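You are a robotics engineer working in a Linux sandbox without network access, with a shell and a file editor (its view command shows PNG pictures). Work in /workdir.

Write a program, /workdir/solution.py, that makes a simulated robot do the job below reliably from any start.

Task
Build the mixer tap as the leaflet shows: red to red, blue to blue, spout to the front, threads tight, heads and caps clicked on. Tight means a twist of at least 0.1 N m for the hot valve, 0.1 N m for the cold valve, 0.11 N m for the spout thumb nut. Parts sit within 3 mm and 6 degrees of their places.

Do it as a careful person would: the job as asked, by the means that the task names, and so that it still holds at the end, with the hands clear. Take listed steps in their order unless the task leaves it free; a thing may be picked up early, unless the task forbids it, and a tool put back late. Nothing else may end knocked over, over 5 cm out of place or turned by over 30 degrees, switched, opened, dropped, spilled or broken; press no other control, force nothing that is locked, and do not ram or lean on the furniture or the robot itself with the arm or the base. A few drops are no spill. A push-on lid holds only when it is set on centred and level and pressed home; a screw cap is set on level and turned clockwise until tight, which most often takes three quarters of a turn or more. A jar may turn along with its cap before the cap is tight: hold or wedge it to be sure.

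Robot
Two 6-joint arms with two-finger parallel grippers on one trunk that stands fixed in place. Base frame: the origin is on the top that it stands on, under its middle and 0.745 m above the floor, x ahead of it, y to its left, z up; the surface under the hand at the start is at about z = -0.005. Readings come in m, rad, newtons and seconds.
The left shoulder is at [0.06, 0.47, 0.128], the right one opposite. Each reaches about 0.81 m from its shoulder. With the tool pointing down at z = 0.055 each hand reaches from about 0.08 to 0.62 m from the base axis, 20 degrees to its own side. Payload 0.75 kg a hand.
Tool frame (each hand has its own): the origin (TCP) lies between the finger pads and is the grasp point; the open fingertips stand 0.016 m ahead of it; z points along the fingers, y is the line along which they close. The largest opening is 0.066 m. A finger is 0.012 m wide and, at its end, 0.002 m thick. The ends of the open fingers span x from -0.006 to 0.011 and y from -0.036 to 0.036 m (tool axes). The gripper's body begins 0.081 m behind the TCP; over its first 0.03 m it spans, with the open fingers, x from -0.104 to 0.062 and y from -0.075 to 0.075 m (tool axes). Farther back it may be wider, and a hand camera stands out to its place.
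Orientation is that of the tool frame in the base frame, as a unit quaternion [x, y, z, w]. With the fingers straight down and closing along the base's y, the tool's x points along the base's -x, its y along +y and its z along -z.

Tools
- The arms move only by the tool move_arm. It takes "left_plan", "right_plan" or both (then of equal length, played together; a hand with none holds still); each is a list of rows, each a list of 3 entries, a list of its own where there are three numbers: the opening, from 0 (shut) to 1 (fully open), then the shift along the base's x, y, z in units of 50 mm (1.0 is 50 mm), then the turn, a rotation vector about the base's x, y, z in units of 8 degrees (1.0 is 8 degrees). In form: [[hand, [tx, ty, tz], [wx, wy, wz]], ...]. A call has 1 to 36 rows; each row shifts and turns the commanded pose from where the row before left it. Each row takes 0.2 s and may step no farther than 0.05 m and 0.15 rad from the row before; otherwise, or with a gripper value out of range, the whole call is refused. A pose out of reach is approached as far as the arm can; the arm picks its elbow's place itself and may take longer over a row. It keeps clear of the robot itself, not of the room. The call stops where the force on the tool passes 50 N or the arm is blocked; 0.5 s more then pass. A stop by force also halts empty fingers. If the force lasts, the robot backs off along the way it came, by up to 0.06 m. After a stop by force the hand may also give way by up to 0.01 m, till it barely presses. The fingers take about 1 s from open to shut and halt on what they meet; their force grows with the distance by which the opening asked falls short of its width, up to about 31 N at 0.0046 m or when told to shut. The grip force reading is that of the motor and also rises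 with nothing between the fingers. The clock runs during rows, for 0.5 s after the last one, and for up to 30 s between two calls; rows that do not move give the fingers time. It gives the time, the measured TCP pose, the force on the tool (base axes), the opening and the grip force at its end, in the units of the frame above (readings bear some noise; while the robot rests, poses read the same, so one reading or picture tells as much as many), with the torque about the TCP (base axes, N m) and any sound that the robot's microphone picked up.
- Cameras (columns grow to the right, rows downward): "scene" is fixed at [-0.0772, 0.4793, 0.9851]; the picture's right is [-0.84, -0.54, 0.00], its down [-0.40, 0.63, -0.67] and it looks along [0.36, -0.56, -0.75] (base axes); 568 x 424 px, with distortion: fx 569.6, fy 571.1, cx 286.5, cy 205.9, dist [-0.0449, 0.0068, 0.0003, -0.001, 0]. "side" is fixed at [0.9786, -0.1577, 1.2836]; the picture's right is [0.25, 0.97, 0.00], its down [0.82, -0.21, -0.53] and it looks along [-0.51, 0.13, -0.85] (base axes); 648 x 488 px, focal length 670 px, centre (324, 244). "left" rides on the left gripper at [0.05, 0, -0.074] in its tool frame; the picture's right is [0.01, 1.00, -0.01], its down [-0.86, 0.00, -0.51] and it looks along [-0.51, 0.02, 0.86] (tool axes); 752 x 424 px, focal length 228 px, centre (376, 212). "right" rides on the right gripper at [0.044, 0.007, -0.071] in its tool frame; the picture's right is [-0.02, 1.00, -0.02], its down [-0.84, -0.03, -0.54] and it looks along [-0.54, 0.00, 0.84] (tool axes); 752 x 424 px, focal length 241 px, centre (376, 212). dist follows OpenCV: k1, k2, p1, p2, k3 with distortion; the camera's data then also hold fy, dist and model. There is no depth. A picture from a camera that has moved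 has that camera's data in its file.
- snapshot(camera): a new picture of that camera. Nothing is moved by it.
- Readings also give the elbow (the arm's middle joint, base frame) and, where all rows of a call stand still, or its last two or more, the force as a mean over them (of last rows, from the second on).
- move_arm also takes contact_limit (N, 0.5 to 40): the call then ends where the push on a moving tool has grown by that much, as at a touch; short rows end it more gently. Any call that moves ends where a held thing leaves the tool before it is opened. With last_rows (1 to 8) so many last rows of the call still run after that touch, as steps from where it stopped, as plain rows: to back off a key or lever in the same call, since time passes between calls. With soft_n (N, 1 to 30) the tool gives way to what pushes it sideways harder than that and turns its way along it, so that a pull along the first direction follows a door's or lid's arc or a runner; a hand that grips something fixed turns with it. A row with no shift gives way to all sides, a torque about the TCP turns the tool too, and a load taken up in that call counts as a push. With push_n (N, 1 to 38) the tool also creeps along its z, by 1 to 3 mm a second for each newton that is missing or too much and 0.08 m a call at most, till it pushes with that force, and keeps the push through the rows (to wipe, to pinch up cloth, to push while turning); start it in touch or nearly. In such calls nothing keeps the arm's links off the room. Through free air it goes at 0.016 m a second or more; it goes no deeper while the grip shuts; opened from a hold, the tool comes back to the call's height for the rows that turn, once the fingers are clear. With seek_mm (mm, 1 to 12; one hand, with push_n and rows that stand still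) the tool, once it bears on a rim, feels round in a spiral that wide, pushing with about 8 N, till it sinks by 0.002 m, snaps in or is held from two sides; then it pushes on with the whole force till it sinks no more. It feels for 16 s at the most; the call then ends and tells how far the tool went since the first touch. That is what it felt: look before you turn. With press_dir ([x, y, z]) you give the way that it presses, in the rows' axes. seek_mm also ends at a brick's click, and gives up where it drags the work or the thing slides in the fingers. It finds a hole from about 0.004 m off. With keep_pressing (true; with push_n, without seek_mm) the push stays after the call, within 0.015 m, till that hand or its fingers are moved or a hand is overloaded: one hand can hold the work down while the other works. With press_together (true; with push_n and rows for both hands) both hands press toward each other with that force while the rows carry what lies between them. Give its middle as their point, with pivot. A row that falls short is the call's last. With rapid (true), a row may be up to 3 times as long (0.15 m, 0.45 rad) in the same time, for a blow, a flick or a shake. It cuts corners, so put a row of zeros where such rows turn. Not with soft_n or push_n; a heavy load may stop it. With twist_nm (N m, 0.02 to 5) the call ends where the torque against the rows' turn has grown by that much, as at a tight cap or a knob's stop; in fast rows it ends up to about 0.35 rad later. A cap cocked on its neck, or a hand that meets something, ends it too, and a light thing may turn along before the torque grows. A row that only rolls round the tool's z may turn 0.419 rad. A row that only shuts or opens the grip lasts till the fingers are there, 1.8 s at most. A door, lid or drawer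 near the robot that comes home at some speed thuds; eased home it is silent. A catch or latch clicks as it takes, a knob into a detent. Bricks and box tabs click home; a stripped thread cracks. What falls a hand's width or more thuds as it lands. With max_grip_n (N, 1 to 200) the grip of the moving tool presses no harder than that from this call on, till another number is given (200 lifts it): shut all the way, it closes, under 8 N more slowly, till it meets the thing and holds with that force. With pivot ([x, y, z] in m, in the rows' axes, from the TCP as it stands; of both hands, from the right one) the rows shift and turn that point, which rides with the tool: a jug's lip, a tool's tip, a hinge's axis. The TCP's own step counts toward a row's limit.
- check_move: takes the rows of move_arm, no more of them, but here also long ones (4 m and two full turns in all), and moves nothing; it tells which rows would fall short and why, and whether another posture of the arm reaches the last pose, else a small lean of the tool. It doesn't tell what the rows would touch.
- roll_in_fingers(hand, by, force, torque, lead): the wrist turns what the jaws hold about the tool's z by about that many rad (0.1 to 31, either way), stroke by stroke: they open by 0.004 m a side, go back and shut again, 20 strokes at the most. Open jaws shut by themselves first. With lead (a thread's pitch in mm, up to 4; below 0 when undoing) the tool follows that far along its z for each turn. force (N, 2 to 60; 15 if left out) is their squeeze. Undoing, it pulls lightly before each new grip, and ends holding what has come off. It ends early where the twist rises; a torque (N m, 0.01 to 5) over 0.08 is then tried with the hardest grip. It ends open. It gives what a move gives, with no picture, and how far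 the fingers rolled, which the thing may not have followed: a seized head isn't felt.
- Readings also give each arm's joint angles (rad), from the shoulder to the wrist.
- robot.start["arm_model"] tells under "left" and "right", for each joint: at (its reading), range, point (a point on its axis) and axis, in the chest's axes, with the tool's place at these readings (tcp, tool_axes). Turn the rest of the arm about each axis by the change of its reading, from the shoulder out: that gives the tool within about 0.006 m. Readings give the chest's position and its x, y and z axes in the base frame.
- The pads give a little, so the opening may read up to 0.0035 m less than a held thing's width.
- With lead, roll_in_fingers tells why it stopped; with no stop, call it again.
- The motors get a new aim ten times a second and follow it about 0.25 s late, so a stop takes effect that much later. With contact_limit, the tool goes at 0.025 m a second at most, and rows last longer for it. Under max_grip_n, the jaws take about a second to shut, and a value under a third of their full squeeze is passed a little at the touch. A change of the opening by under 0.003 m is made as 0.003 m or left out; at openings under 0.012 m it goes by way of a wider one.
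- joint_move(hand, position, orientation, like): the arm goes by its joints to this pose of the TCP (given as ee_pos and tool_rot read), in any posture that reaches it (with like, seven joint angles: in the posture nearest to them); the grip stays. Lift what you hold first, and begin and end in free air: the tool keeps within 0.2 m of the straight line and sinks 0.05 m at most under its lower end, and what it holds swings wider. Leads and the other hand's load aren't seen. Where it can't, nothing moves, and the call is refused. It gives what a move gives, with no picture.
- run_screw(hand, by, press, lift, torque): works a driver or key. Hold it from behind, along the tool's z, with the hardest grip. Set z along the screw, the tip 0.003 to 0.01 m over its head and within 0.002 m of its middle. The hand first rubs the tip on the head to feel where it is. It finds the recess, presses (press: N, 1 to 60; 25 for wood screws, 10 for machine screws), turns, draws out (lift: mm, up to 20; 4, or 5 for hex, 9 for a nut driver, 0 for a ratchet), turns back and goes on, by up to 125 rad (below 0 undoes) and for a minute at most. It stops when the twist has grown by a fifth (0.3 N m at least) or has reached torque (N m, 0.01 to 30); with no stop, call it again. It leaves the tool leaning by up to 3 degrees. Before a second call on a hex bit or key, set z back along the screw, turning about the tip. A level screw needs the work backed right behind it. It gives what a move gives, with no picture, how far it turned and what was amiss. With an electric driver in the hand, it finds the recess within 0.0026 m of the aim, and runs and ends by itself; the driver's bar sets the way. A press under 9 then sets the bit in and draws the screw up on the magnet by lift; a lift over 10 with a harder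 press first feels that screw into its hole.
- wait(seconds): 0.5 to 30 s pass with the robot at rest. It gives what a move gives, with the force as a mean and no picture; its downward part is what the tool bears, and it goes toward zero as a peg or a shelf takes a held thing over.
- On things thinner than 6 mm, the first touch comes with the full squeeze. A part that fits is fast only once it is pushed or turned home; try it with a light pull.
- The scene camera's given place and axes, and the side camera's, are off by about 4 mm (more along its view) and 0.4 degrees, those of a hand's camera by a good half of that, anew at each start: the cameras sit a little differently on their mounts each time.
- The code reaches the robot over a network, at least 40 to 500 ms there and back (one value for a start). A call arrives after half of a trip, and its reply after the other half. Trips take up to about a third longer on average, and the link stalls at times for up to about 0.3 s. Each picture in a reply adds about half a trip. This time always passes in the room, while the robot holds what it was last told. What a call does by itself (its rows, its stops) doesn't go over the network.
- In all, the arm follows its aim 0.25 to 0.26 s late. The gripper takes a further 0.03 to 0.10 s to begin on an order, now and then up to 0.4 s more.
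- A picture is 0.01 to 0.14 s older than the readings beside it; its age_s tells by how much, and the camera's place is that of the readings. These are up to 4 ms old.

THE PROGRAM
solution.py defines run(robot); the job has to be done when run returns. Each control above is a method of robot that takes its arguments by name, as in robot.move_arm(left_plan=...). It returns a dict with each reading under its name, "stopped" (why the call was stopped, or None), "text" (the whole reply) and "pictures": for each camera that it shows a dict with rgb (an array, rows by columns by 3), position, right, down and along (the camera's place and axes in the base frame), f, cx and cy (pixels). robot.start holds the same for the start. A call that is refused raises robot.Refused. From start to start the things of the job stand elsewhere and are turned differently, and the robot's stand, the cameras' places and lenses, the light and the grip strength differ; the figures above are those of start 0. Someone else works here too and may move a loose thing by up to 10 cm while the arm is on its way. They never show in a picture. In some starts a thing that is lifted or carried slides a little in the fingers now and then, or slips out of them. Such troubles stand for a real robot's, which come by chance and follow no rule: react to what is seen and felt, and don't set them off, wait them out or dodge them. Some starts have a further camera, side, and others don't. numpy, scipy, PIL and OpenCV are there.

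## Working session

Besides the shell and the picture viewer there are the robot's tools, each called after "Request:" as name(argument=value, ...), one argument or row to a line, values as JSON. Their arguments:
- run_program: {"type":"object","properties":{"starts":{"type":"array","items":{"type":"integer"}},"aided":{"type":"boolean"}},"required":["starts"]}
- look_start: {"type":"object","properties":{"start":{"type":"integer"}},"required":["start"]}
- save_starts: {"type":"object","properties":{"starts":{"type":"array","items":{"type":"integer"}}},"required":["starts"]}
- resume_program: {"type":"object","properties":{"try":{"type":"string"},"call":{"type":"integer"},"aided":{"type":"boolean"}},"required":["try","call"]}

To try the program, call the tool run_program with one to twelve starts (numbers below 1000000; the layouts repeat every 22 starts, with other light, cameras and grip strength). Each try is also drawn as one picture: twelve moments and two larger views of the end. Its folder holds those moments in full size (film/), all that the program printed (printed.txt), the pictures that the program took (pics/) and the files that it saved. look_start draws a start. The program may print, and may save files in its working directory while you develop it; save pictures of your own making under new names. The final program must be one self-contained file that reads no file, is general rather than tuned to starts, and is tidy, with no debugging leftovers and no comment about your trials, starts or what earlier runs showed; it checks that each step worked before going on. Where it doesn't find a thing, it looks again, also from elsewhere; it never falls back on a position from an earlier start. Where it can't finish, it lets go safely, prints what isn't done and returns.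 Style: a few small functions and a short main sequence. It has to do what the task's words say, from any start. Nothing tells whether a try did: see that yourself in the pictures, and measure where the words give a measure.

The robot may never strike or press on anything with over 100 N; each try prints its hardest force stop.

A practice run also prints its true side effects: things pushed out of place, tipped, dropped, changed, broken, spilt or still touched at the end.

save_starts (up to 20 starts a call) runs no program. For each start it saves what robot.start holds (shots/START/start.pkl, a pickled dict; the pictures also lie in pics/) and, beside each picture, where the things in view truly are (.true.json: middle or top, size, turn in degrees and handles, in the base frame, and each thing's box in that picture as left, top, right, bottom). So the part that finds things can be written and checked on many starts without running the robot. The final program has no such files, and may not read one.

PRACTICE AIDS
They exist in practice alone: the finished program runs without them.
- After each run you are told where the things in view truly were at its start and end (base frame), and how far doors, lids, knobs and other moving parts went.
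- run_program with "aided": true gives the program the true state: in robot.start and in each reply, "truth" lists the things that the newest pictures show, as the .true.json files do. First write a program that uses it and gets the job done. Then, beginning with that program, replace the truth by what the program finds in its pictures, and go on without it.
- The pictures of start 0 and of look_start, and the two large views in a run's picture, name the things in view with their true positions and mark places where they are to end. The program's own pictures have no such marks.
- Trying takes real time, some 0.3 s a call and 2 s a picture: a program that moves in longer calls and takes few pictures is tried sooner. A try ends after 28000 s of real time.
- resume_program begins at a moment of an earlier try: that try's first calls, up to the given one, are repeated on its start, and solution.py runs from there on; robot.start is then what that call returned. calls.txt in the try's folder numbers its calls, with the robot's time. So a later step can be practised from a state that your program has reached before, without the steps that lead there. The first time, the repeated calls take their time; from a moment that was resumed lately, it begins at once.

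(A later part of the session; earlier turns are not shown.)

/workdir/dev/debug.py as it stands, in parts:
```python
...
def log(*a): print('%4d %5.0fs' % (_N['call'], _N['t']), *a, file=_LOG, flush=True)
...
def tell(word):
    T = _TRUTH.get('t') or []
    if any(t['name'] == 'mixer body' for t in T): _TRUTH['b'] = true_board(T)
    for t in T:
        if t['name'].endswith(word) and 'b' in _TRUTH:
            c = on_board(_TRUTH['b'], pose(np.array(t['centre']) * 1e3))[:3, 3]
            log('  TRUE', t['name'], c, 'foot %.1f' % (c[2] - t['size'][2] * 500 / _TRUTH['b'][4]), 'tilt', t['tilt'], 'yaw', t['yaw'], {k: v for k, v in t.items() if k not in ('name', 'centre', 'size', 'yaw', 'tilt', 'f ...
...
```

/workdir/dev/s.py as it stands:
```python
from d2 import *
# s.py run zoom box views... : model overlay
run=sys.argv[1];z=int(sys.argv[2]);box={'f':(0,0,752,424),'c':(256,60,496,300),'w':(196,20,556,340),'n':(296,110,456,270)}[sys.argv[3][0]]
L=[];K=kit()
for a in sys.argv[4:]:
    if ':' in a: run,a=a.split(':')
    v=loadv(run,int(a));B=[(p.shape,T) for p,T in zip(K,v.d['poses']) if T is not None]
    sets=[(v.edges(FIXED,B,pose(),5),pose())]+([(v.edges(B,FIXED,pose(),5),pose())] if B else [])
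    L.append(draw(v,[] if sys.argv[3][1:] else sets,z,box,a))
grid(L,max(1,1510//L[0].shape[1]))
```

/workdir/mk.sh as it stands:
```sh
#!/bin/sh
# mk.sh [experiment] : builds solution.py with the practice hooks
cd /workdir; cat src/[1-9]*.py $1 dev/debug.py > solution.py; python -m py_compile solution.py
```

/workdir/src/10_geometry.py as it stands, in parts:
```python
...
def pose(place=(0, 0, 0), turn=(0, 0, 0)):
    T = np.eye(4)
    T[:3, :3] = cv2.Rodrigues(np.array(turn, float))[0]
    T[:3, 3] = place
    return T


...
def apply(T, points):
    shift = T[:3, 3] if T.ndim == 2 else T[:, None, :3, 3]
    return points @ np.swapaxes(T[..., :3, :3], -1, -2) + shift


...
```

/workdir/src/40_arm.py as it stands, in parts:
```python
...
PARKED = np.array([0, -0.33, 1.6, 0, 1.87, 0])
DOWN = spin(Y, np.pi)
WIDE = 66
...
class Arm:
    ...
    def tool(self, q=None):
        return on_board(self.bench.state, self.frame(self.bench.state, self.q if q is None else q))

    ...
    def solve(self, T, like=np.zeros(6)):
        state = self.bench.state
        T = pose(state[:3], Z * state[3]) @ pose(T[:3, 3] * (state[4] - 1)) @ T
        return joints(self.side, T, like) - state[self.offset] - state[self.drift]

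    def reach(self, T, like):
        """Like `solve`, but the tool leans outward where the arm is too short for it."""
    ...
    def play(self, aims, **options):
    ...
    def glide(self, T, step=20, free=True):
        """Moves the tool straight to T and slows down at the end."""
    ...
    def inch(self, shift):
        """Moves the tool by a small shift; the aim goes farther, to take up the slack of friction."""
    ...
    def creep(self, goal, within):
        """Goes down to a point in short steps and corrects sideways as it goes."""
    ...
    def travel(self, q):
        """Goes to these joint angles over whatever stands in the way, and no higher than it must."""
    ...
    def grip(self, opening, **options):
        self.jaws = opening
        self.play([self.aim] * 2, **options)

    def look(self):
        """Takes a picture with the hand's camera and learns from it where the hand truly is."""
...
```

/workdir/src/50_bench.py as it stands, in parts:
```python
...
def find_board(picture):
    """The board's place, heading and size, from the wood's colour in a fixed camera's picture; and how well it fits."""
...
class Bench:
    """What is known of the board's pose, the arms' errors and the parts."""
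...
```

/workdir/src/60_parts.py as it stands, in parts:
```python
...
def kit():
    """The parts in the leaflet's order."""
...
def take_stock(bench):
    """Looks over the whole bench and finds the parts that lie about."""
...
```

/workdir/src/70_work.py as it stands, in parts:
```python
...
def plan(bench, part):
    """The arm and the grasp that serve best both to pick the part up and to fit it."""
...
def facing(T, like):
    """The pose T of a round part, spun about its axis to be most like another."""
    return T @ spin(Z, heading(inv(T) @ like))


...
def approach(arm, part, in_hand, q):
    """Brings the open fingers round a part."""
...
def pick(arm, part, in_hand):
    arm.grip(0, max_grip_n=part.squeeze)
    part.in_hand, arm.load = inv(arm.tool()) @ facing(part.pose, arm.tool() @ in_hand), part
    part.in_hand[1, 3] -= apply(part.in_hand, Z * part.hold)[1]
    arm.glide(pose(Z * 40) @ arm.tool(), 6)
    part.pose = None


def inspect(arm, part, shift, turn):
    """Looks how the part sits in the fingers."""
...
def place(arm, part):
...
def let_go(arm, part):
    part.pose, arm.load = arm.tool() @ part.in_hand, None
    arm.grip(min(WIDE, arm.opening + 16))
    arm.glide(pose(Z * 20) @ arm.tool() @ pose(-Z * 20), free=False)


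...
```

```bash
cd /workdir && grep -v " look " runs/018_start5/log.txt | sed 's/\[.stopped in.*//' | cut -c1-330
```

```text
  30    33s PLAN hot seal [-100.0 100.0 8.0 lean 0.0 to 0] cost 1.1 left hand [-2.5 0.0 1.5 lean 0.0 to 180] q [-1.2  0.5  1.5  0.   1.1  0.3] 1.5s
  35    49s   sight [-100.0 100.0 8.0 lean 0.0 to 0] -> [-100.3 100.3 8.2 lean 0.5 to 90] q 0.78
  37    50s   sight [-100.3 100.3 8.2 lean 0.5 to 90] -> [-100.3 100.2 8.1 lean 0.6 to 90] q 0.70
  41    55s   creep 0.2 0.5 6.3 | 0.0 -0.4 4.1 | 0.1 -0.4 1.4 | -0.2 0.5 -1.0
  42    58s   grip 0.0 {'max_grip_n': 10} -> 36.0 7.8 tool [-101.3   98.8    4.6] scale 0.967
  43    60s    ! move_arm stopped in row 6 (left hand): the held thing left the tool; the commanded pose is now the measured one 
  43    60s TROUBLE stopped in row 6 (left hand): the held thing left the tool; the commanded pose is now the measured one
  43    60s   TRUE valve seal [-99.2  99.6  10.3] foot 8.3 tilt 0 yaw -101.0 {}
  43    60s   TRUE valve seal [-98.6 -99.2  10.3] foot 8.3 tilt 0 yaw -97.0 {}
  44    62s   grip 66.0 {} -> 65.8 0.0 tool [-102.1   98.9   31.8] scale 0.967
  44    62s PLAN cold seal [-100.0 -100.0 8.0 lean 0.0 to 0] cost 1.1 right hand [-2.5 0.0 1.5 lean 0.0 to 180] q [1.  0.2 1.9 0.1 1.  0.3] 1.3s
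  50    71s   sight [-100.0 -100.0 8.0 lean 0.0 to 0] -> [-100.0 -99.8 8.4 lean 0.4 to -138] q 0.80
  52    72s   sight [-100.0 -99.8 8.4 lean 0.4 to -138] -> [-100.1 -99.7 8.6 lean 0.5 to -137] q 0.71
  56    77s   creep 0.7 0.9 8.6 | -0.3 0.0 5.9 | 0.2 0.7 2.7 | -0.4 -0.5 -0.2
  57    80s   grip 0.0 {'max_grip_n': 10} -> 36.0 9.2 tool [-98.6 -98.8   5.8] scale 0.968
  58    82s    ! move_arm stopped in row 6 (right hand): the held thing left the tool; the commanded pose is now the measured one 
  58    82s TROUBLE stopped in row 6 (right hand): the held thing left the tool; the commanded pose is now the measured one
  58    82s   TRUE valve seal [-102.3   98.6   12.4] foot 10.3 tilt 18 yaw -92.0 {}
  58    82s   TRUE valve seal [-98.6 -99.2  10.3] foot 8.3 tilt 0 yaw -97.0 {}
  59    84s   grip 66.0 {} -> 66.0 0.1 tool [ -99.1 -100.1   33.2] scale 0.968
  59    84s PLAN hot valve [-36.8 165.5 15.7 lean 88.0 to 180] cost 2.5 left hand [22.6 0.0 1.6 lean 80.0 to 180] q [-1.1  0.3  1.8  0.2  0.9 -1.2] 1.6s
  64    91s   sight [-36.8 165.5 15.7 lean 88.0 to 180] -> [-38.0 163.3 15.5 lean 85.5 to 175] q 0.32
  66    93s   sight [-38.0 163.3 15.5 lean 85.5 to 175] -> [-38.0 163.3 15.5 lean 85.5 to 175] q 0.24
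  66    93s TROUBLE it is not where it was
  66    93s   TRUE hot valve [-48.6 165.7  12.4] foot -17.5 tilt 105 yaw 13.0 {}
  66    93s   TRUE cold valve [ 119.4 -357.5    1. ] foot -28.8 tilt 105 yaw -127.0 {}
  67    95s   grip 66.0 {} -> 65.8 0.2 tool [-61.6 165.6  31.2] scale 0.969
  67    95s PLAN cold valve [92.1 -352.5 6.9 lean 104.0 to -14] cost 4.6 right hand [22.6 0.0 1.6 lean 80.0 to 180] q [ 0.1  0.6  1.4  0.2  1.6 -2.8] 1.1s
  75   106s   sight [92.1 -352.5 6.9 lean 104.0 to -14] -> [87.3 -348.8 7.2 lean 97.5 to -15] q 0.42
  77   107s   sight [87.3 -348.8 7.2 lean 97.5 to -15] -> [87.7 -348.5 7.1 lean 96.4 to -15] q 0.41
  82   113s   creep 1.2 -0.6 10.0 | -0.1 -0.3 6.7 | 0.2 0.2 4.3 | -0.2 0.2 1.1 | -0.5 0.0 0.1
  83   114s   grip 0.0 {'max_grip_n': 30} -> 28.3 33.3 tool [ 108.4 -354.5   -1. ] scale 0.972
  85   117s   inspect [22.8 -0.0 1.9 lean 80.4 to 180] -> [24.1 -0.2 8.6 lean 87.4 to 180] q 0.48 open 28.3 at [86.7 -349.2 48.0 lean 104.2 to -16]
  90   126s   inspect [24.1 -0.2 8.6 lean 87.4 to 180] -> [23.9 -0.3 9.4 lean 87.4 to 179] q 0.65 open 28.0 at [0.5 -88.0 129.1 lean 0.7 to -53]
  93   130s   creep -0.4 -0.1 4.6 | -0.5 0.0 1.7 | -0.5 -0.1 0.0
  94   130s   inspect [23.9 -0.3 9.4 lean 87.4 to 179] -> [23.8 -0.4 9.5 lean 87.4 to 179] q 0.66 open 28.0 at [-0.4 -89.9 103.5 lean 0.4 to 50]
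  99   136s   creep -0.4 0.1 5.5 | -0.3 0.2 2.5 | 0.2 0.8 -0.0 | 0.1 0.8 -0.1 | 0.1 0.8 -0.1 | -0.0 0.3 -0.5
 102   139s   sink 0.0 0.0 14.0 | -0.2 -0.5 13.8 | -0.2 0.0 11.4 | -0.3 -0.1 10.8
 103   139s   inspect [23.8 -0.4 9.5 lean 87.4 to 179] -> [23.9 -0.4 9.3 lean 87.1 to 179] q 0.66 open 28.0 at [-0.0 -89.9 94.0 lean 0.5 to 72]
 104   140s   grip 44.0 {} -> 44.0 0.1 tool [  9.  -94.9 117.9] scale 0.971
 106   142s   TRUE hot valve [-48.6 165.7  12.4] foot -17.5 tilt 105 yaw 13.0 {}
 106   142s   TRUE cold valve [  0.5 -89.6 117.4] foot 87.6 tilt 0 yaw -59.0 {}
 111   149s   sight [-0.0 -89.9 94.0 lean 0.5 to 72] -> [-3.7 -94.1 94.5 lean 1.1 to 54] q 0.43
 113   150s   sight [-3.7 -94.1 94.5 lean 1.1 to 54] -> [-4.7 -95.0 94.8 lean 1.3 to 48] q 0.48
 117   155s   creep -0.6 -0.6 7.5 | 0.2 0.4 6.2 | -0.1 -0.0 3.3 | 0.3 0.4 0.5
 118   156s   grip 45.0 {'max_grip_n': 200} -> 45.0 0.1 tool [ -4.4 -94.6 114.7] scale 0.972
 119   196s    ! roll_in_fingers None ['fingers rolled: 3.997', 'strokes: 3']
 120   196s   TRUE cold valve [  0.5 -89.6 116.4] foot 86.5 tilt 0 yaw 73.0 {}
 121   217s    ! roll_in_fingers None ['fingers rolled: 3.997', 'strokes: 3']
 122   217s   TRUE cold valve [ -0.5 -89.6 115.4] foot 85.5 tilt 0 yaw -155.0 {}
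 123   288s    ! roll_in_fingers None ['fingers rolled: 0.052', 'strokes: 3']
 124   288s   TRUE cold valve [ -0.5 -89.6 115.4] foot 85.5 tilt 0 yaw -157.0 {}
 125   355s    ! roll_in_fingers None ['fingers rolled: 0.052', 'strokes: 3']
 126   355s   TRUE cold valve [ -0.5 -89.6 115.4] foot 85.5 tilt 0 yaw -158.0 {}
 127   421s    ! roll_in_fingers None ['fingers rolled: 0.052', 'strokes: 3']
 128   421s   TRUE cold valve [ -0.5 -89.6 115.4] foot 85.5 tilt 0 yaw -158.0 {}
 129   478s    ! roll_in_fingers the arm has no room for the strokes ['fingers rolled: 0.052', 'strokes: 3', 'stopped: the arm has no room for the strokes']
 130   478s   TRUE cold valve [ -0.5 -89.6 115.4] foot 85.5 tilt 0 yaw -158.0 {}
 131   479s   grip 45.0 {} -> 45.2 0.0 tool [ -4.4 -93.2  52.2] scale 0.971
 132   481s PLAN hot shroud [-44.2 -153.8 -1.5 lean 0.4 to -26] cost 2.6 right hand [3.5 0.0 -3.4 lean 30.0 to 180] q [ 1.   0.1  2.3 -0.7  0.5 -1.7] 1.6s
 139   494s   sight [-44.2 -153.8 -1.5 lean 0.4 to -26] -> [-44.2 -153.8 -1.3 lean 0.4 to -33] q 0.79
 141   496s   sight [-44.2 -153.8 -1.3 lean 0.4 to -33] -> [-44.0 -153.8 -1.2 lean 0.4 to -30] q 0.65
 145   501s   creep 0.4 1.1 8.2 | -1.0 0.7 5.4 | -0.6 0.6 1.7 | -0.2 0.7 -0.2
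 146   503s   grip 0.0 {'max_grip_n': 20} -> 40.5 17.1 tool [ -43.  -154.2    3. ] scale 0.971
 148   505s   inspect [2.9 -0.0 -3.2 lean 30.1 to 180] -> [2.6 0.1 -3.0 lean 30.5 to -180] q 0.78 open 40.5 at [-43.5 -157.7 38.5 lean 0.8 to 43]
 153   512s   inspect [2.6 0.1 -3.0 lean 30.5 to -180] -> [2.5 -0.0 -3.0 lean 30.0 to -180] q 0.74 open 40.5 at [0.3 92.5 181.3 lean 0.8 to -134]
 154   514s   creep -0.6 1.0 -7.9
 155   514s   inspect [2.5 -0.0 -3.0 lean 30.0 to -180] -> [2.5 -0.0 -2.9 lean 30.1 to -180] q 0.76 open 40.5 at [-0.5 91.6 141.6 lean 1.2 to 56]
 159   518s   creep -0.5 1.6 -2.4 | -0.0 0.5 -2.3 | -0.3 -0.7 -2.1 | -0.2 -0.8 -2.2 | -0.2 0.0 -1.9
 168   529s   sink 0.0 0.0 43.6 | 0.6 1.8 41.8 | 1.1 2.4 36.0 | 0.2 2.0 29.1 | 0.0 2.3 23.2 | 0.2 2.6 19.6 | -0.4 2.7 13.4 | -0.5 2.7 8.3 | -0.6 2.7 2.7 | -0.7 2.0 -0.6
 169   529s   inspect [2.5 -0.0 -2.9 lean 30.1 to -180] -> [2.6 -0.1 -2.7 lean 30.6 to -180] q 0.78 open 40.5 at [-0.7 92.9 98.1 lean 1.4 to 10]
 170   530s   grip 56.5 {} -> 56.5 0.0 tool [  1.1  92.6 102.2] scale 0.970
 172   532s   TRUE valve shroud [ 26.7 169.5  11.3] foot 0.5 tilt 0 yaw -178.0 {}
 172   532s   TRUE valve shroud [ -1.4  95.8 104. ] foot 93.2 tilt 12 yaw -112.0 {}
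 172   532s PLAN cold shroud [26.5 169.3 0.5 lean 0.4 to 146] cost 3.0 left hand [5.2 0.0 -2.2 lean 40.0 to 180] q [-0.6  0.6  1.5 -0.7  1.2 -1.1] 1.5s
 178   541s   sight [26.5 169.3 0.5 lean 0.4 to 146] -> [27.6 169.4 -0.1 lean 0.3 to 122] q 0.74
 180   542s   sight [27.6 169.4 -0.1 lean 0.3 to 122] -> [27.5 169.5 -0.0 lean 0.2 to 112] q 0.74
 184   547s   creep 1.1 -0.1 8.1 | 0.3 0.6 4.0 | 1.0 0.3 1.5 | 0.9 -0.3 0.2
 185   549s   grip 0.0 {'max_grip_n': 20} -> 40.5 19.1 tool [ 24.3 166.9   4.1] scale 0.970
 187   551s   inspect [5.8 -0.0 -0.5 lean 39.8 to 180] -> [5.3 -0.0 -0.8 lean 39.5 to -180] q 0.84 open 40.3 at [25.1 171.8 34.5 lean 1.2 to -33]
 191   557s   inspect [5.3 -0.0 -0.8 lean 39.5 to -180] -> [5.4 -0.0 -1.0 lean 39.3 to -180] q 0.75 open 40.5 at [1.7 -90.7 171.5 lean 0.5 to -22]
 194   561s   creep -1.9 -0.5 3.6 | -3.2 -1.0 -0.9 | -1.5 0.2 -1.1
 195   561s   inspect [5.4 -0.0 -1.0 lean 39.3 to -180] -> [5.3 -0.0 -1.0 lean 39.1 to -180] q 0.71 open 40.3 at [-1.8 -89.5 148.7 lean 0.2 to 5]
 203   571s   creep -1.8 0.5 4.7 | -0.6 -0.8 5.9 | 0.3 -0.5 5.0 | 0.7 0.5 -0.1 | 1.1 0.6 -4.4 | 1.2 0.7 -4.4 | 1.4 0.8 -4.5 | 0.7 0.5 -4.6 | 0.3 0.4 -4.6
 208   576s   sink 0.0 0.0 40.9 | 0.5 -1.3 40.6 | 0.7 -1.5 34.6 | 0.8 -1.3 28.8 | 0.7 -1.6 27.7 | -0.9 0.4 27.1
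 209   576s   inspect [5.3 -0.0 -1.0 lean 39.1 to -180] -> [5.5 0.2 -1.2 lean 39.6 to -179] q 0.68 open 40.3 at [-1.4 -89.0 125.3 lean 0.9 to -46]
 210   578s   grip 56.3 {} -> 56.3 0.0 tool [ -0.5 -93.7 130.3] scale 0.970
 212   579s   TRUE valve shroud [ -0.5 -88.6 112.3] foot 101.5 tilt 0 yaw -132.0 {}
 212   579s   TRUE valve shroud [ -1.4  95.8 104. ] foot 93.2 tilt 12 yaw -112.0 {}
 212   579s END real 640 s, cpu 26 s
```

```bash
cd /workdir && grep -A1 "roll_in" runs/018_start5/log.txt | grep look | cut -c1-200; grep -v " look " runs/018_start4/log.txt | sed 's/\[.stopped in.*//' | cut -c1-250 | grep -v "TRUE valve seal\|^.*sight\|PLAN" | sed -n '12,60p';  grep -A1 "roll_in" runs/018_start4/log.txt | grep look | cut -c1-200; sed -n '118,131p' runs/018_start5/calls.txt | cut -c1-200
```

```text
 120   196s   look 24 right q 0.71 [-0.8 0.3 -0.7 | -0.0 -0.0 0.1] tool [ -0.9 -90.7 110.7]
 122   217s   look 25 right q 0.74 [-1.1 1.1 -0.1 | 0.0 0.0 0.1] tool [ -1.  -90.7 109. ]
 124   288s   look 26 right q 0.64 [-0.7 1.2 0.6 | 0.0 0.1 0.1] tool [ -1.9 -90.5  96.7]
 126   355s   look 27 right q 0.66 [0.0 0.4 0.1 | 0.0 -0.0 0.0] tool [ -1.2 -91.5  80. ]
 128   421s   look 28 right q 0.67 [0.3 0.3 -0.1 | 0.0 -0.1 0.1] tool [ -2.9 -91.6  58.8]
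 130   478s   look 29 right q 0.66 [0.1 0.3 -0.0 | -0.0 -0.0 0.0] tool [ -3.5 -94.   52.1]
  62   100s   TRUE hot valve [-127.   242.2   12.6] foot -17.1 tilt 105 yaw 147.0 {}
  62   100s   TRUE cold valve [  62.  -333.3    1.4] foot -28.4 tilt 105 yaw -77.0 {}
  63   102s   grip 66.0 {} -> 65.9 0.0 tool [-110.9  249.2   66.8] scale 0.976
  75   118s   creep 0.7 0.6 9.1 | 0.3 0.5 5.6 | -0.0 -0.6 3.3 | -0.0 -0.5 0.2
  76   120s   grip 0.0 {'max_grip_n': 30} -> 28.2 33.4 tool [  58.3 -335.3   -4.2] scale 0.976
  78   123s   inspect [-26.4 -0.0 -1.7 lean 70.3 to 0] -> [-26.7 0.2 -2.1 lean 70.2 to -0] q 0.69 open 28.2 at [34.5 -338.9 45.4 lean 105.0 to 8]
  83   132s   inspect [-26.7 0.2 -2.1 lean 70.2 to -0] -> [-26.9 0.2 -1.8 lean 71.1 to -0] q 0.66 open 28.2 at [-0.4 -92.5 130.2 lean 1.6 to 48]
  87   138s   creep -0.2 0.0 6.9 | -1.6 1.1 3.6 | -0.6 0.3 1.5 | -0.6 0.3 -0.5
  88   138s   inspect [-26.9 0.2 -1.8 lean 71.1 to -0] -> [-27.0 0.2 -1.7 lean 71.4 to -0] q 0.67 open 28.2 at [-0.2 -89.7 103.5 lean 0.5 to 67]
  91   143s   creep -0.2 0.3 5.5 | 0.3 0.9 2.1 | 0.0 0.5 1.2 | 0.1 -0.5 0.0
  96   149s   sink 0.0 0.0 14.5 | 0.0 0.1 9.7 | -0.2 -0.2 4.7 | 0.0 -0.0 4.7 | 1.1 1.2 5.0 | 0.7 0.7 4.9
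  97   149s   inspect [-27.0 0.2 -1.7 lean 71.4 to -0] -> [-26.3 -0.0 -2.2 lean 71.9 to 0] q 0.52 open 28.2 at [0.9 -89.3 89.2 lean 0.2 to 75]
  98   151s   grip 44.2 {} -> 44.2 0.0 tool [  5.7 -85.9 113.6] scale 0.975
 100   153s   TRUE hot valve [-127.   242.2   12.6] foot -17.1 tilt 105 yaw 147.0 {}
 100   153s   TRUE cold valve [  0.9 -89.5 118.3] foot 88.5 tilt 0 yaw -40.0 {}
 111   168s   creep 1.1 -0.5 8.3 | 0.8 -0.6 5.8 | 0.9 -0.7 3.0 | -0.1 -0.1 -0.1
 112   170s   grip 45.0 {'max_grip_n': 200} -> 45.0 0.2 tool [  0.  -90.9 109.5] scale 0.975
 113   253s    ! roll_in_fingers None ['fingers rolled: 3.403', 'strokes: 5']
 114   253s   TRUE cold valve [  0.9 -89.5 117.2] foot 87.5 tilt 0 yaw 127.0 {}
 115   310s    ! roll_in_fingers the grip shut on nothing ['fingers rolled: 0.017', 'strokes: 1', 'stopped: the grip shut on nothing']
 116   310s   TRUE cold valve [ -0.1 -89.4 117.2] foot 87.5 tilt 0 yaw 126.0 {}
 117   380s    ! roll_in_fingers None ['fingers rolled: 0.035', 'strokes: 3']
 118   380s   TRUE cold valve [ -0.1 -89.4 117.2] foot 87.5 tilt 0 yaw 126.0 {}
 119   441s    ! roll_in_fingers None ['fingers rolled: 0.052', 'strokes: 3']
 120   441s   TRUE cold valve [ -0.1 -89.4 117.2] foot 87.5 tilt 0 yaw 127.0 {}
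 121   512s    ! roll_in_fingers None ['fingers rolled: 0.035', 'strokes: 3']
 122   512s   TRUE cold valve [ -1.1 -89.4 117.2] foot 87.5 tilt 0 yaw 133.0 {}
 123   584s    ! roll_in_fingers None ['fingers rolled: 0.035', 'strokes: 3']
 124   584s   TRUE cold valve [ -1.1 -89.4 117.2] foot 87.5 tilt 0 yaw 132.0 {}
 125   586s   grip 45.0 {} -> 47.0 7.6 tool [ -1.2 -83.4  54.3] scale 0.975
 126   588s    ! move_arm stopped in row 3 (right hand): the held thing left the tool; the commanded pose is now the measured one 
 126   588s TROUBLE stopped in row 3 (right hand): the held thing left the tool; the commanded pose is now the measured one
 126   588s   TRUE hot valve [-127.   242.2   12.6] foot -17.1 tilt 105 yaw 147.0 {}
 126   588s   TRUE cold valve [ -1.1 -89.4 117.2] foot 87.5 tilt 0 yaw 132.0 {}
 127   589s   grip 66.0 {} -> 65.8 0.2 tool [  1.  -80.9  80.4] scale 0.975
 141   610s   creep -0.1 0.6 7.2 | 0.3 0.2 3.7 | 0.6 0.1 1.2 | 0.6 -0.4 0.1
 142   612s   grip 0.0 {'max_grip_n': 20} -> 41.0 19.3 tool [-17.2 170.    2.3] scale 0.976
 144   615s   inspect [-1.6 -0.1 -4.2 lean 0.4 to 138] -> [-1.5 -0.1 -4.1 lean 0.7 to 93] q 0.76 open 41.0 at [-19.1 172.9 35.0 lean 1.0 to -23]
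 148   620s   inspect [-1.5 -0.1 -4.1 lean 0.7 to 93] -> [-1.4 -0.0 -4.1 lean 0.7 to 111] q 0.74 open 41.0 at [2.1 89.1 180.8 lean 0.9 to 118]
 152   627s   creep 0.0 -0.7 1.6 | -0.1 -0.4 0.8 | -0.0 -0.8 0.8 | -0.1 -0.2 -1.0
 153   627s   inspect [-1.4 -0.0 -4.1 lean 0.7 to 111] -> [-1.4 -0.0 -4.2 lean 0.7 to 116] q 0.71 open 41.0 at [-0.1 89.9 148.0 lean 0.2 to -89]
 155   630s   creep -0.1 -0.1 4.0 | -0.5 0.3 0.7 | -0.4 0.0 0.5
 165   643s   sink 0.0 0.0 46.0 | 0.1 -0.1 40.0 | -0.4 0.7 35.0 | -0.3 0.2 29.8 | -0.5 0.7 24.1 | -0.3 0.3 20.9 | -0.5 0.7 14.7 | -0.5 0.8 10.1 | -0.3 0.6 5.9 | -0.3 0.9 1.7 | -0.9 1.3 -0.7
 166   643s   inspect [-1.4 -0.0 -4.2 lean 0.7 to 116] -> [-1.3 0.0 -4.2 lean 0.8 to 137] q 0.72 open 41.0 at [-0.9 91.7 97.6 lean 0.3 to 171]
 167   645s   grip 57.0 {} -> 57.0 0.0 tool [ -0.5  90.4 101.6] scale 0.975
 169   646s   TRUE valve shroud [-23.9 246.3  11.6] foot 0.9 tilt 180 yaw -82.0 {}
 169   646s   TRUE valve shroud [ -18.4 -204.3   11.6] foot 0.9 tilt 0 yaw 98.0 {}
 180   663s   creep 0.7 -0.5 8.5 | 0.9 -0.5 5.6 | -0.2 0.2 2.6 | -0.4 -0.3 -0.6
 181   665s   grip 0.0 {'max_grip_n': 20} -> 41.0 18.7 tool [ -17.3 -204.3    1.1] scale 0.975
 114   253s   look 23 right q 0.76 [-0.5 -0.2 0.4 | -0.1 0.1 -0.2] tool [  0.5 -88.3  86.3]
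 116   310s   look 24 right q 0.74 [-0.2 0.4 -0.4 | 0.0 0.0 -0.1] tool [  1.6 -87.3  69.9]
 118   380s   look 25 right q 0.63 [0.2 -0.3 -0.1 | -0.0 -0.1 0.1] tool [ -1.5 -86.6  54.6]
 120   441s   look 26 right q 0.55 [0.2 -0.3 -0.0 | -0.0 -0.0 0.0] tool [ -1.2 -84.5  55. ]
 122   512s   look 27 right q 0.65 [-0.0 0.2 -0.1 | 0.0 0.0 0.1] tool [ -1.2 -83.9  54.6]
 124   584s   look 28 right q 0.67 [-0.2 0.2 -0.0 | 0.0 0.0 0.0] tool [ -1.8 -82.9  54.7]
118 156.1 s move_arm
119 195.7 s roll_in_fingers
120 195.8 s snapshot
121 217.1 s roll_in_fingers
122 217.1 s snapshot
123 288.2 s roll_in_fingers
124 288.2 s snapshot
125 354.8 s roll_in_fingers
126 354.8 s snapshot
127 421.1 s roll_in_fingers
128 421.2 s snapshot
129 478.1 s roll_in_fingers
130 478.1 s snapshot
131 479.4 s move_arm
```

```bash
cd /workdir/dev && python s.py 018_start5 2 c 22 23 24 25 26 27
```

```text
(no output)
```

View /workdir/v/a.png

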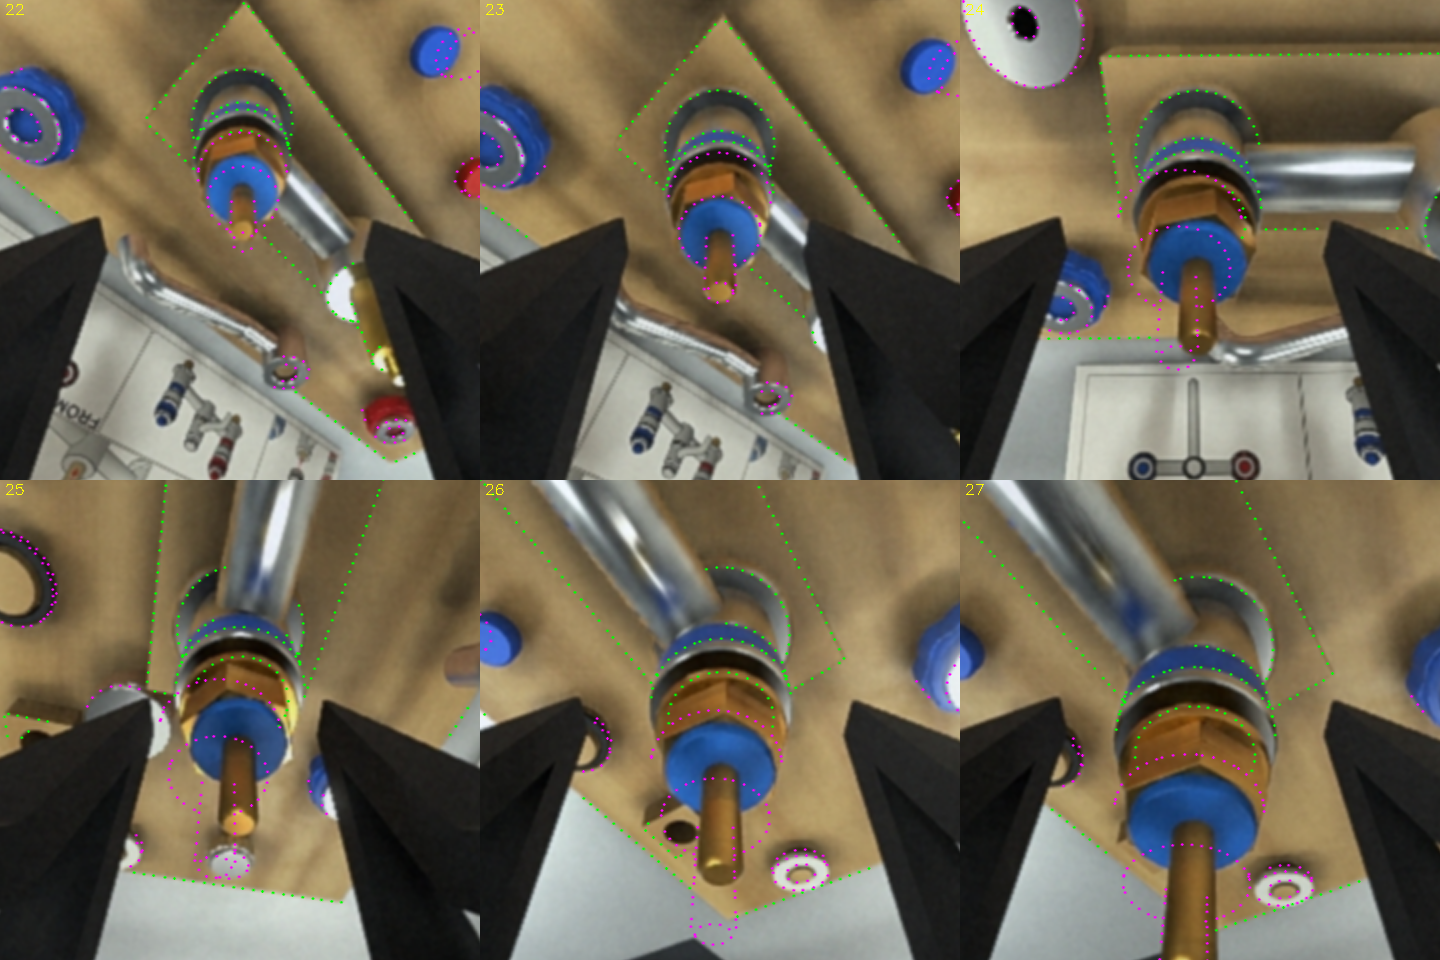

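```bash
cd /workdir && cat > dev/x3.py <<'E'
def run(robot):
    bench = Bench(robot, kit())
    bench.state[:5] = find_board(robot.start['pictures']['scene'])[1]
    take_stock(bench)
    part=bench.parts[1]
    try:
        _, arm, in_hand, q = plan(bench, part)
        approach(arm, part, in_hand, q)
        arm.grip(0, max_grip_n=part.squeeze); arm.look()
        g=arm.tool()[:3,3]
        part.in_hand, arm.load = inv(arm.tool()) @ facing(part.pose, arm.tool() @ in_hand), part
        part.in_hand[1, 3] -= apply(part.in_hand, Z * part.hold)[1]
        for k in range(7):
            m=g-arm.tool()[:3,3]; arm.inch(np.r_[m[:2]*.6,2]); arm.look(); log('up',arm.tool()[:3,3]-g,arm.opening,arm.reply['right_gripper_force'],arm.reply['right_wrist_force'],(arm.aim-arm.q)*1e3); tell('seal')
        part.pose=None; arm.glide(pose(Z*30)@arm.tool())
        place(arm, part); inspect(arm, part, 1, 2)
        let_go(arm, part); arm.look(); tell(part.name.split()[-1])
    except Trouble as e:
        log('TROUBLE', e); tell(part.name.split()[-1]); arm.grip(WIDE); arm.load = None
    part=bench.parts[3]
    _, arm, in_hand, q = plan(bench, part)
    approach(arm, part, in_hand, q); pick(arm, part, in_hand)
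    place(arm, part); let_go(arm, part)
    q=arm.solve(part.seat@pose(Z*24)@DOWN,PARKED);q[5]=-2.2;T=arm.tool(q)
    arm.jaws=46
    arm.travel(arm.reach(pose(Z*45)@T,q)); arm.look(); arm.glide(pose(Z*10)@T); arm.look(); arm.creep(T[:3,3],1)
    E5=np.eye(6)[5]
    for force in (8,8,8,16,200):
        arm.grip(0,max_grip_n=force)
        for k in range(14 if force==8 else 5):
            arm.play([arm.aim+E5*.1*j for j in (1,2,3)])
            log('roll q5 %.2f'%arm.q[5],'d %.0f'%((arm.aim-arm.q)[5]*1e3),arm.reply['right_ft_torque'],'open %.1f'%arm.opening,arm.reply['right_gripper_force'],arm.tool()[:3,3])
        arm.look();tell('cold valve')
        arm.grip(46); arm.play(np.linspace(arm.aim,np.r_[arm.aim[:5],-2.2],12)[1:]); arm.look();tell('cold valve')
E
./mk.sh dev/x3.py
```

```text
(no output)
```

Request:
run_program(
  starts=[5],
  aided=true,
)

```text
start 5: the program ran to its end; ended at 165 s after 133 calls; force stops 0; side effects: mixer cold valve is still touched; picture: runs/019_start5/film.png
truly, at the start (base frame, m): valve seal middle [0.244, 0.048, 0.021], turned -101.0 degrees; valve shroud middle [0.365, 0.117, 0.022], turned -178.0 degrees; valve seal middle [0.248, -0.145, 0.021], turned -97.0 degrees; valve shroud middle [0.303, -0.197, 0.022], turned -98.0 degrees; spout bearing middle [0.299, -0.303, 0.021], turned -107.0 degrees; swivel spout middle [0.439, -0.05, 0.041], turned 1.0 degrees; hot valve middle [0.292, 0.113, 0.023], turned 12.0 degrees; hot tap head middle [0.418, 0.15, 0.027], turned 61.0 degrees; hot index cap middle [0.266, -0.013, 0.018], turned -164.0 degrees; cold valve middle [0.464, -0.392, 0.012], turned -127.0 degrees; cold tap head middle [0.425, -0.206, 0.027], turned -119.0 degrees; cold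 index cap middle [0.246, -0.08, 0.018], turned -11.0 degrees; spout thumb nut middle [0.377, -0.291, 0.02], turned 49.0 degrees; mixer body middle [0.342, -0.047, 0.084], turned -89.0 degrees
truly, at the end (base frame, m): valve seal middle [0.243, 0.048, 0.021], turned -101.0 degrees; valve shroud middle [0.365, 0.117, 0.022], turned -178.0 degrees; valve seal middle [0.248, -0.146, 0.021], turned -97.0 degrees; valve shroud middle [0.302, -0.197, 0.022], turned -98.0 degrees; spout bearing middle [0.298, -0.303, 0.021], turned -107.0 degrees; swivel spout middle [0.439, -0.05, 0.041], turned 1.0 degrees; hot valve middle [0.292, 0.113, 0.023], turned 13.0 degrees; hot tap head middle [0.418, 0.15, 0.027], turned 61.0 degrees; hot index cap middle [0.266, -0.013, 0.018], turned -164.0 degrees; cold valve middle [0.343, -0.135, 0.123], turned 24.0 degrees; cold tap head middle [0.425, -0.206, 0.027], turned -119.0 degrees; cold index cap middle [0.246, -0.08, 0.018], turned -11.0 degrees; spout thumb nut middle [0.377, -0.291, 0.02], turned 49.0 degrees; mixer body middle [0.342, -0.048, 0.084], turned -89.0 degrees; mixer tap board middle [0.342, -0.047, 0.022], turned -89.0 degrees; mixer tap leaflet middle [0.599, -0.007, 0.132], turned -89.0 degrees
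```

```bash
cd /workdir && grep -v "99.6  10.3\|sight\|inspect" runs/019_start5/log.txt | sed 's/\[.stopped in.*//' | cut -c1-200 | tail -n +12 | grep -v "look [12][0-9]\|File\|~"; cd dev; python s.py 019_start5 3 n- 11 12 13 14 15 16
```

```text
  40    52s   creep -0.3 0.3 7.6 | -0.1 -0.0 4.9 | -0.1 -0.1 2.3 | 0.1 0.7 -1.1
  41    54s   grip 0.0 {'max_grip_n': 10} -> 36.0 8.9 tool [-98.2 -98.4   5. ] scale 0.969
  44    56s up [-0.9 -1.1  0. ] 36.0 9.2 [-3.7, -3.9, -0.8] [ -1.9  -8.7 -16.   -2.5   6.    6.1]
  44    56s   TRUE valve seal [ -99.6 -101.3   10.3] foot 8.3 tilt 0 yaw -96.0 {}
  46    57s up [-1.  -1.2  2.1] 36.0 8.6 [-3.3, -3.4, -1.9] [ -2.7 -10.4 -16.3  -3.6   1.2   6.1]
  46    57s   TRUE valve seal [ -99.6 -101.3   12.4] foot 10.3 tilt 1 yaw -96.0 {}
  48    58s up [-0.3 -1.4  3.8] 36.0 8.6 [-3.9, -4.2, -1.3] [ -2.2 -12.1 -18.2  -4.2   1.1   5.9]
  48    58s   TRUE valve seal [ -98.6 -101.3   14.4] foot 12.4 tilt 1 yaw -97.0 {}
  50    60s up [ 0.3 -0.3  6.5] 35.7 12.0 [-0.2, -1.6, -2.8] [  3.6 -16.3 -16.1  -4.6   0.8  12.5]
  50    60s   TRUE valve seal [ -98.6 -100.3   15.5] foot 13.4 tilt 2 yaw -97.0 {}
  52    62s up [ 0.4 -0.8  8.9] 29.7 0.2 [-1.6, -2.9, -3.5] [  3.7 -21.3 -15.5  -1.8  -3.1   8.5]
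  52    62s   TRUE valve seal [ -97.6 -101.3   16.5] foot 14.4 tilt 3 yaw -96.0 {}
  54    64s up [-0.5  0.1 10.4] 17.7 6.9 [0.0, -0.4, -4.4] [  1.2 -24.7 -17.   -1.6   1.    6.5]
  54    64s   TRUE valve seal [-99.6 -99.2  17.5] foot 15.5 tilt 0 yaw -96.0 {}
  56    65s up [-0.5 -0.3 11.8] 17.5 8.6 [-0.3, 0.1, -5.2] [ -5.5 -27.5 -15.2  -0.5  -2.3   0.3]
  56    65s   TRUE valve seal [ -99.6 -100.2   18.6] foot 16.5 tilt 1 yaw -96.0 {}
  58    66s TROUBLE it left the fingers
  58    66s   TRUE valve seal [ -99.6 -100.2   48.4] foot 46.4 tilt 0 yaw -96.0 {}
  59    68s   grip 66.0 {} -> 65.8 0.0 tool [-99.2 -98.6  46.9] scale 0.969
  59    68s PLAN cold valve [91.1 -351.9 9.6 lean 104.8 to -15] cost 4.6 right hand [22.6 0.0 1.6 lean 80.0 to 180] q [ 0.1  0.6  1.4  0.2  1.6 -2.8] 1.0s
  75    88s   creep 0.8 -0.4 7.3 | 0.7 -0.4 4.9 | -0.7 -0.4 0.9 | -0.9 -0.6 -0.3 | -1.7 0.2 0.1 | -0.5 0.6 1.0 | -0.1 0.5 0.7 | 0.2 0.4 0.4
  76    89s   grip 0.0 {'max_grip_n': 30} -> 28.0 33.1 tool [ 107.5 -354.3    2.5] scale 0.973
  87   104s   creep -0.3 1.1 8.6 | -0.4 1.0 5.8 | -0.3 0.8 2.4 | -0.7 -0.3 0.1
  93   110s   creep -0.8 -0.3 5.4 | -0.6 -0.2 2.1 | -0.7 0.0 -0.4 | 0.2 -0.5 -0.7 | 0.3 -0.9 -0.8 | 0.5 -0.0 -1.1
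  97   115s   sink 0.0 0.0 13.4 | 0.0 -0.2 8.3 | -0.7 0.0 4.9 | -0.4 0.2 5.0 | -0.4 0.2 4.9
  98   116s   grip 44.0 {} -> 44.0 0.1 tool [  6.4 -89.8 107.7] scale 0.973
 109   130s   creep 0.4 -0.3 10.3 | 0.3 0.1 6.7 | 0.5 -0.0 4.0 | 0.2 -0.5 0.4
 110   132s   grip 0.0 {'max_grip_n': 8} -> 28.5 5.8 tool [ -0.2 -90.2 107.2] scale 0.973
 111   133s roll q5 -1.90 d 8 [-0.05, -0.07, 0.14] open 28.5 6.3 [ -0.2 -89.9 107.1]
 112   134s roll q5 -1.60 d 9 [-0.18, 0.04, 0.18] open 28.5 5.6 [ -0.1 -89.7 107. ]
 113   136s roll q5 -1.30 d 11 [-0.01, -0.07, 0.16] open 28.5 5.7 [  0.1 -89.4 106.8]
 114   137s roll q5 -1.00 d 12 [-0.13, 0.1, 0.13] open 28.5 6.1 [  0.1 -89.4 106.8]
 115   138s roll q5 -0.71 d 12 [-0.07, 0.06, 0.09] open 28.5 5.5 [ -0.  -89.4 106.6]
 116   139s roll q5 -0.40 d 10 [-0.06, 0.14, 0.18] open 28.5 6.1 [  0.2 -89.6 106.5]
 117   140s roll q5 -0.10 d 10 [-0.01, 0.02, 0.15] open 28.5 5.8 [  0.5 -89.7 106.6]
 118   142s roll q5 0.20 d 8 [0.11, -0.02, 0.09] open 28.5 5.4 [  0.6 -89.9 106.5]
 119   143s roll q5 0.49 d 13 [0.08, 0.01, 0.1] open 28.5 6.2 [  0.7 -90.1 106.4]
 120   144s roll q5 0.80 d 8 [0.09, -0.06, 0.1] open 28.5 6.3 [  0.8 -90.4 106.3]
 121   145s roll q5 1.10 d 7 [0.25, -0.07, 0.08] open 28.5 5.4 [  0.9 -90.8 106.4]
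 122   146s roll q5 1.40 d 7 [0.16, -0.08, 0.11] open 28.5 6.0 [  0.8 -91.  106.2]
 123   147s roll q5 1.70 d 7 [0.12, -0.2, 0.13] open 28.5 5.8 [  0.6 -91.2 106.2]
 124   149s roll q5 1.99 d 12 [0.1, -0.15, 0.14] open 28.5 6.2 [  0.3 -91.3 106.1]
 125   149s   TRUE cold valve [ -0.5 -89.6 116.4] foot 86.5 tilt 0 yaw 92.0 {}
 126   150s   grip 46.0 {} -> 45.5 0.1 tool [ -1.  -88.7 105.7] scale 0.973
 128   157s   TRUE cold valve [ -0.5 -89.6 116.4] foot 86.5 tilt 0 yaw 92.0 {}
 129   159s   grip 0.0 {'max_grip_n': 8} -> 31.0 7.9 tool [ -1.8 -90.5 103.9] scale 0.972
 130   160s roll q5 -1.91 d 8 [-0.08, -0.04, 0.15] open 30.7 7.4 [ -1.6 -89.9 103.7]
 131   162s roll q5 -1.61 d 13 [-0.05, 0.0, 0.18] open 30.7 6.8 [ -1.2 -89.4 103.8]
 132   163s roll q5 -1.31 d 9 [0.02, -0.16, 0.14] open 30.5 7.3 [ -1.  -89.4 103.9]
 133   165s    ! move_arm stopped in row 3 (right hand): the held thing left the tool; the commanded pose is now the measured one 
 133   165s CRASH Traceback (most recent call last):
    try: _run(Spy(robot))
    arm.play([arm.aim+E5*.1*j for j in (1,2,3)])
    raise Trouble(self.reply["stopped"])
<run_path>.Trouble: stopped in row 3 (right hand): the held thing left the tool; the commanded pose is now the measured one

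 133   165s END real 247 s, cpu 15 s
```

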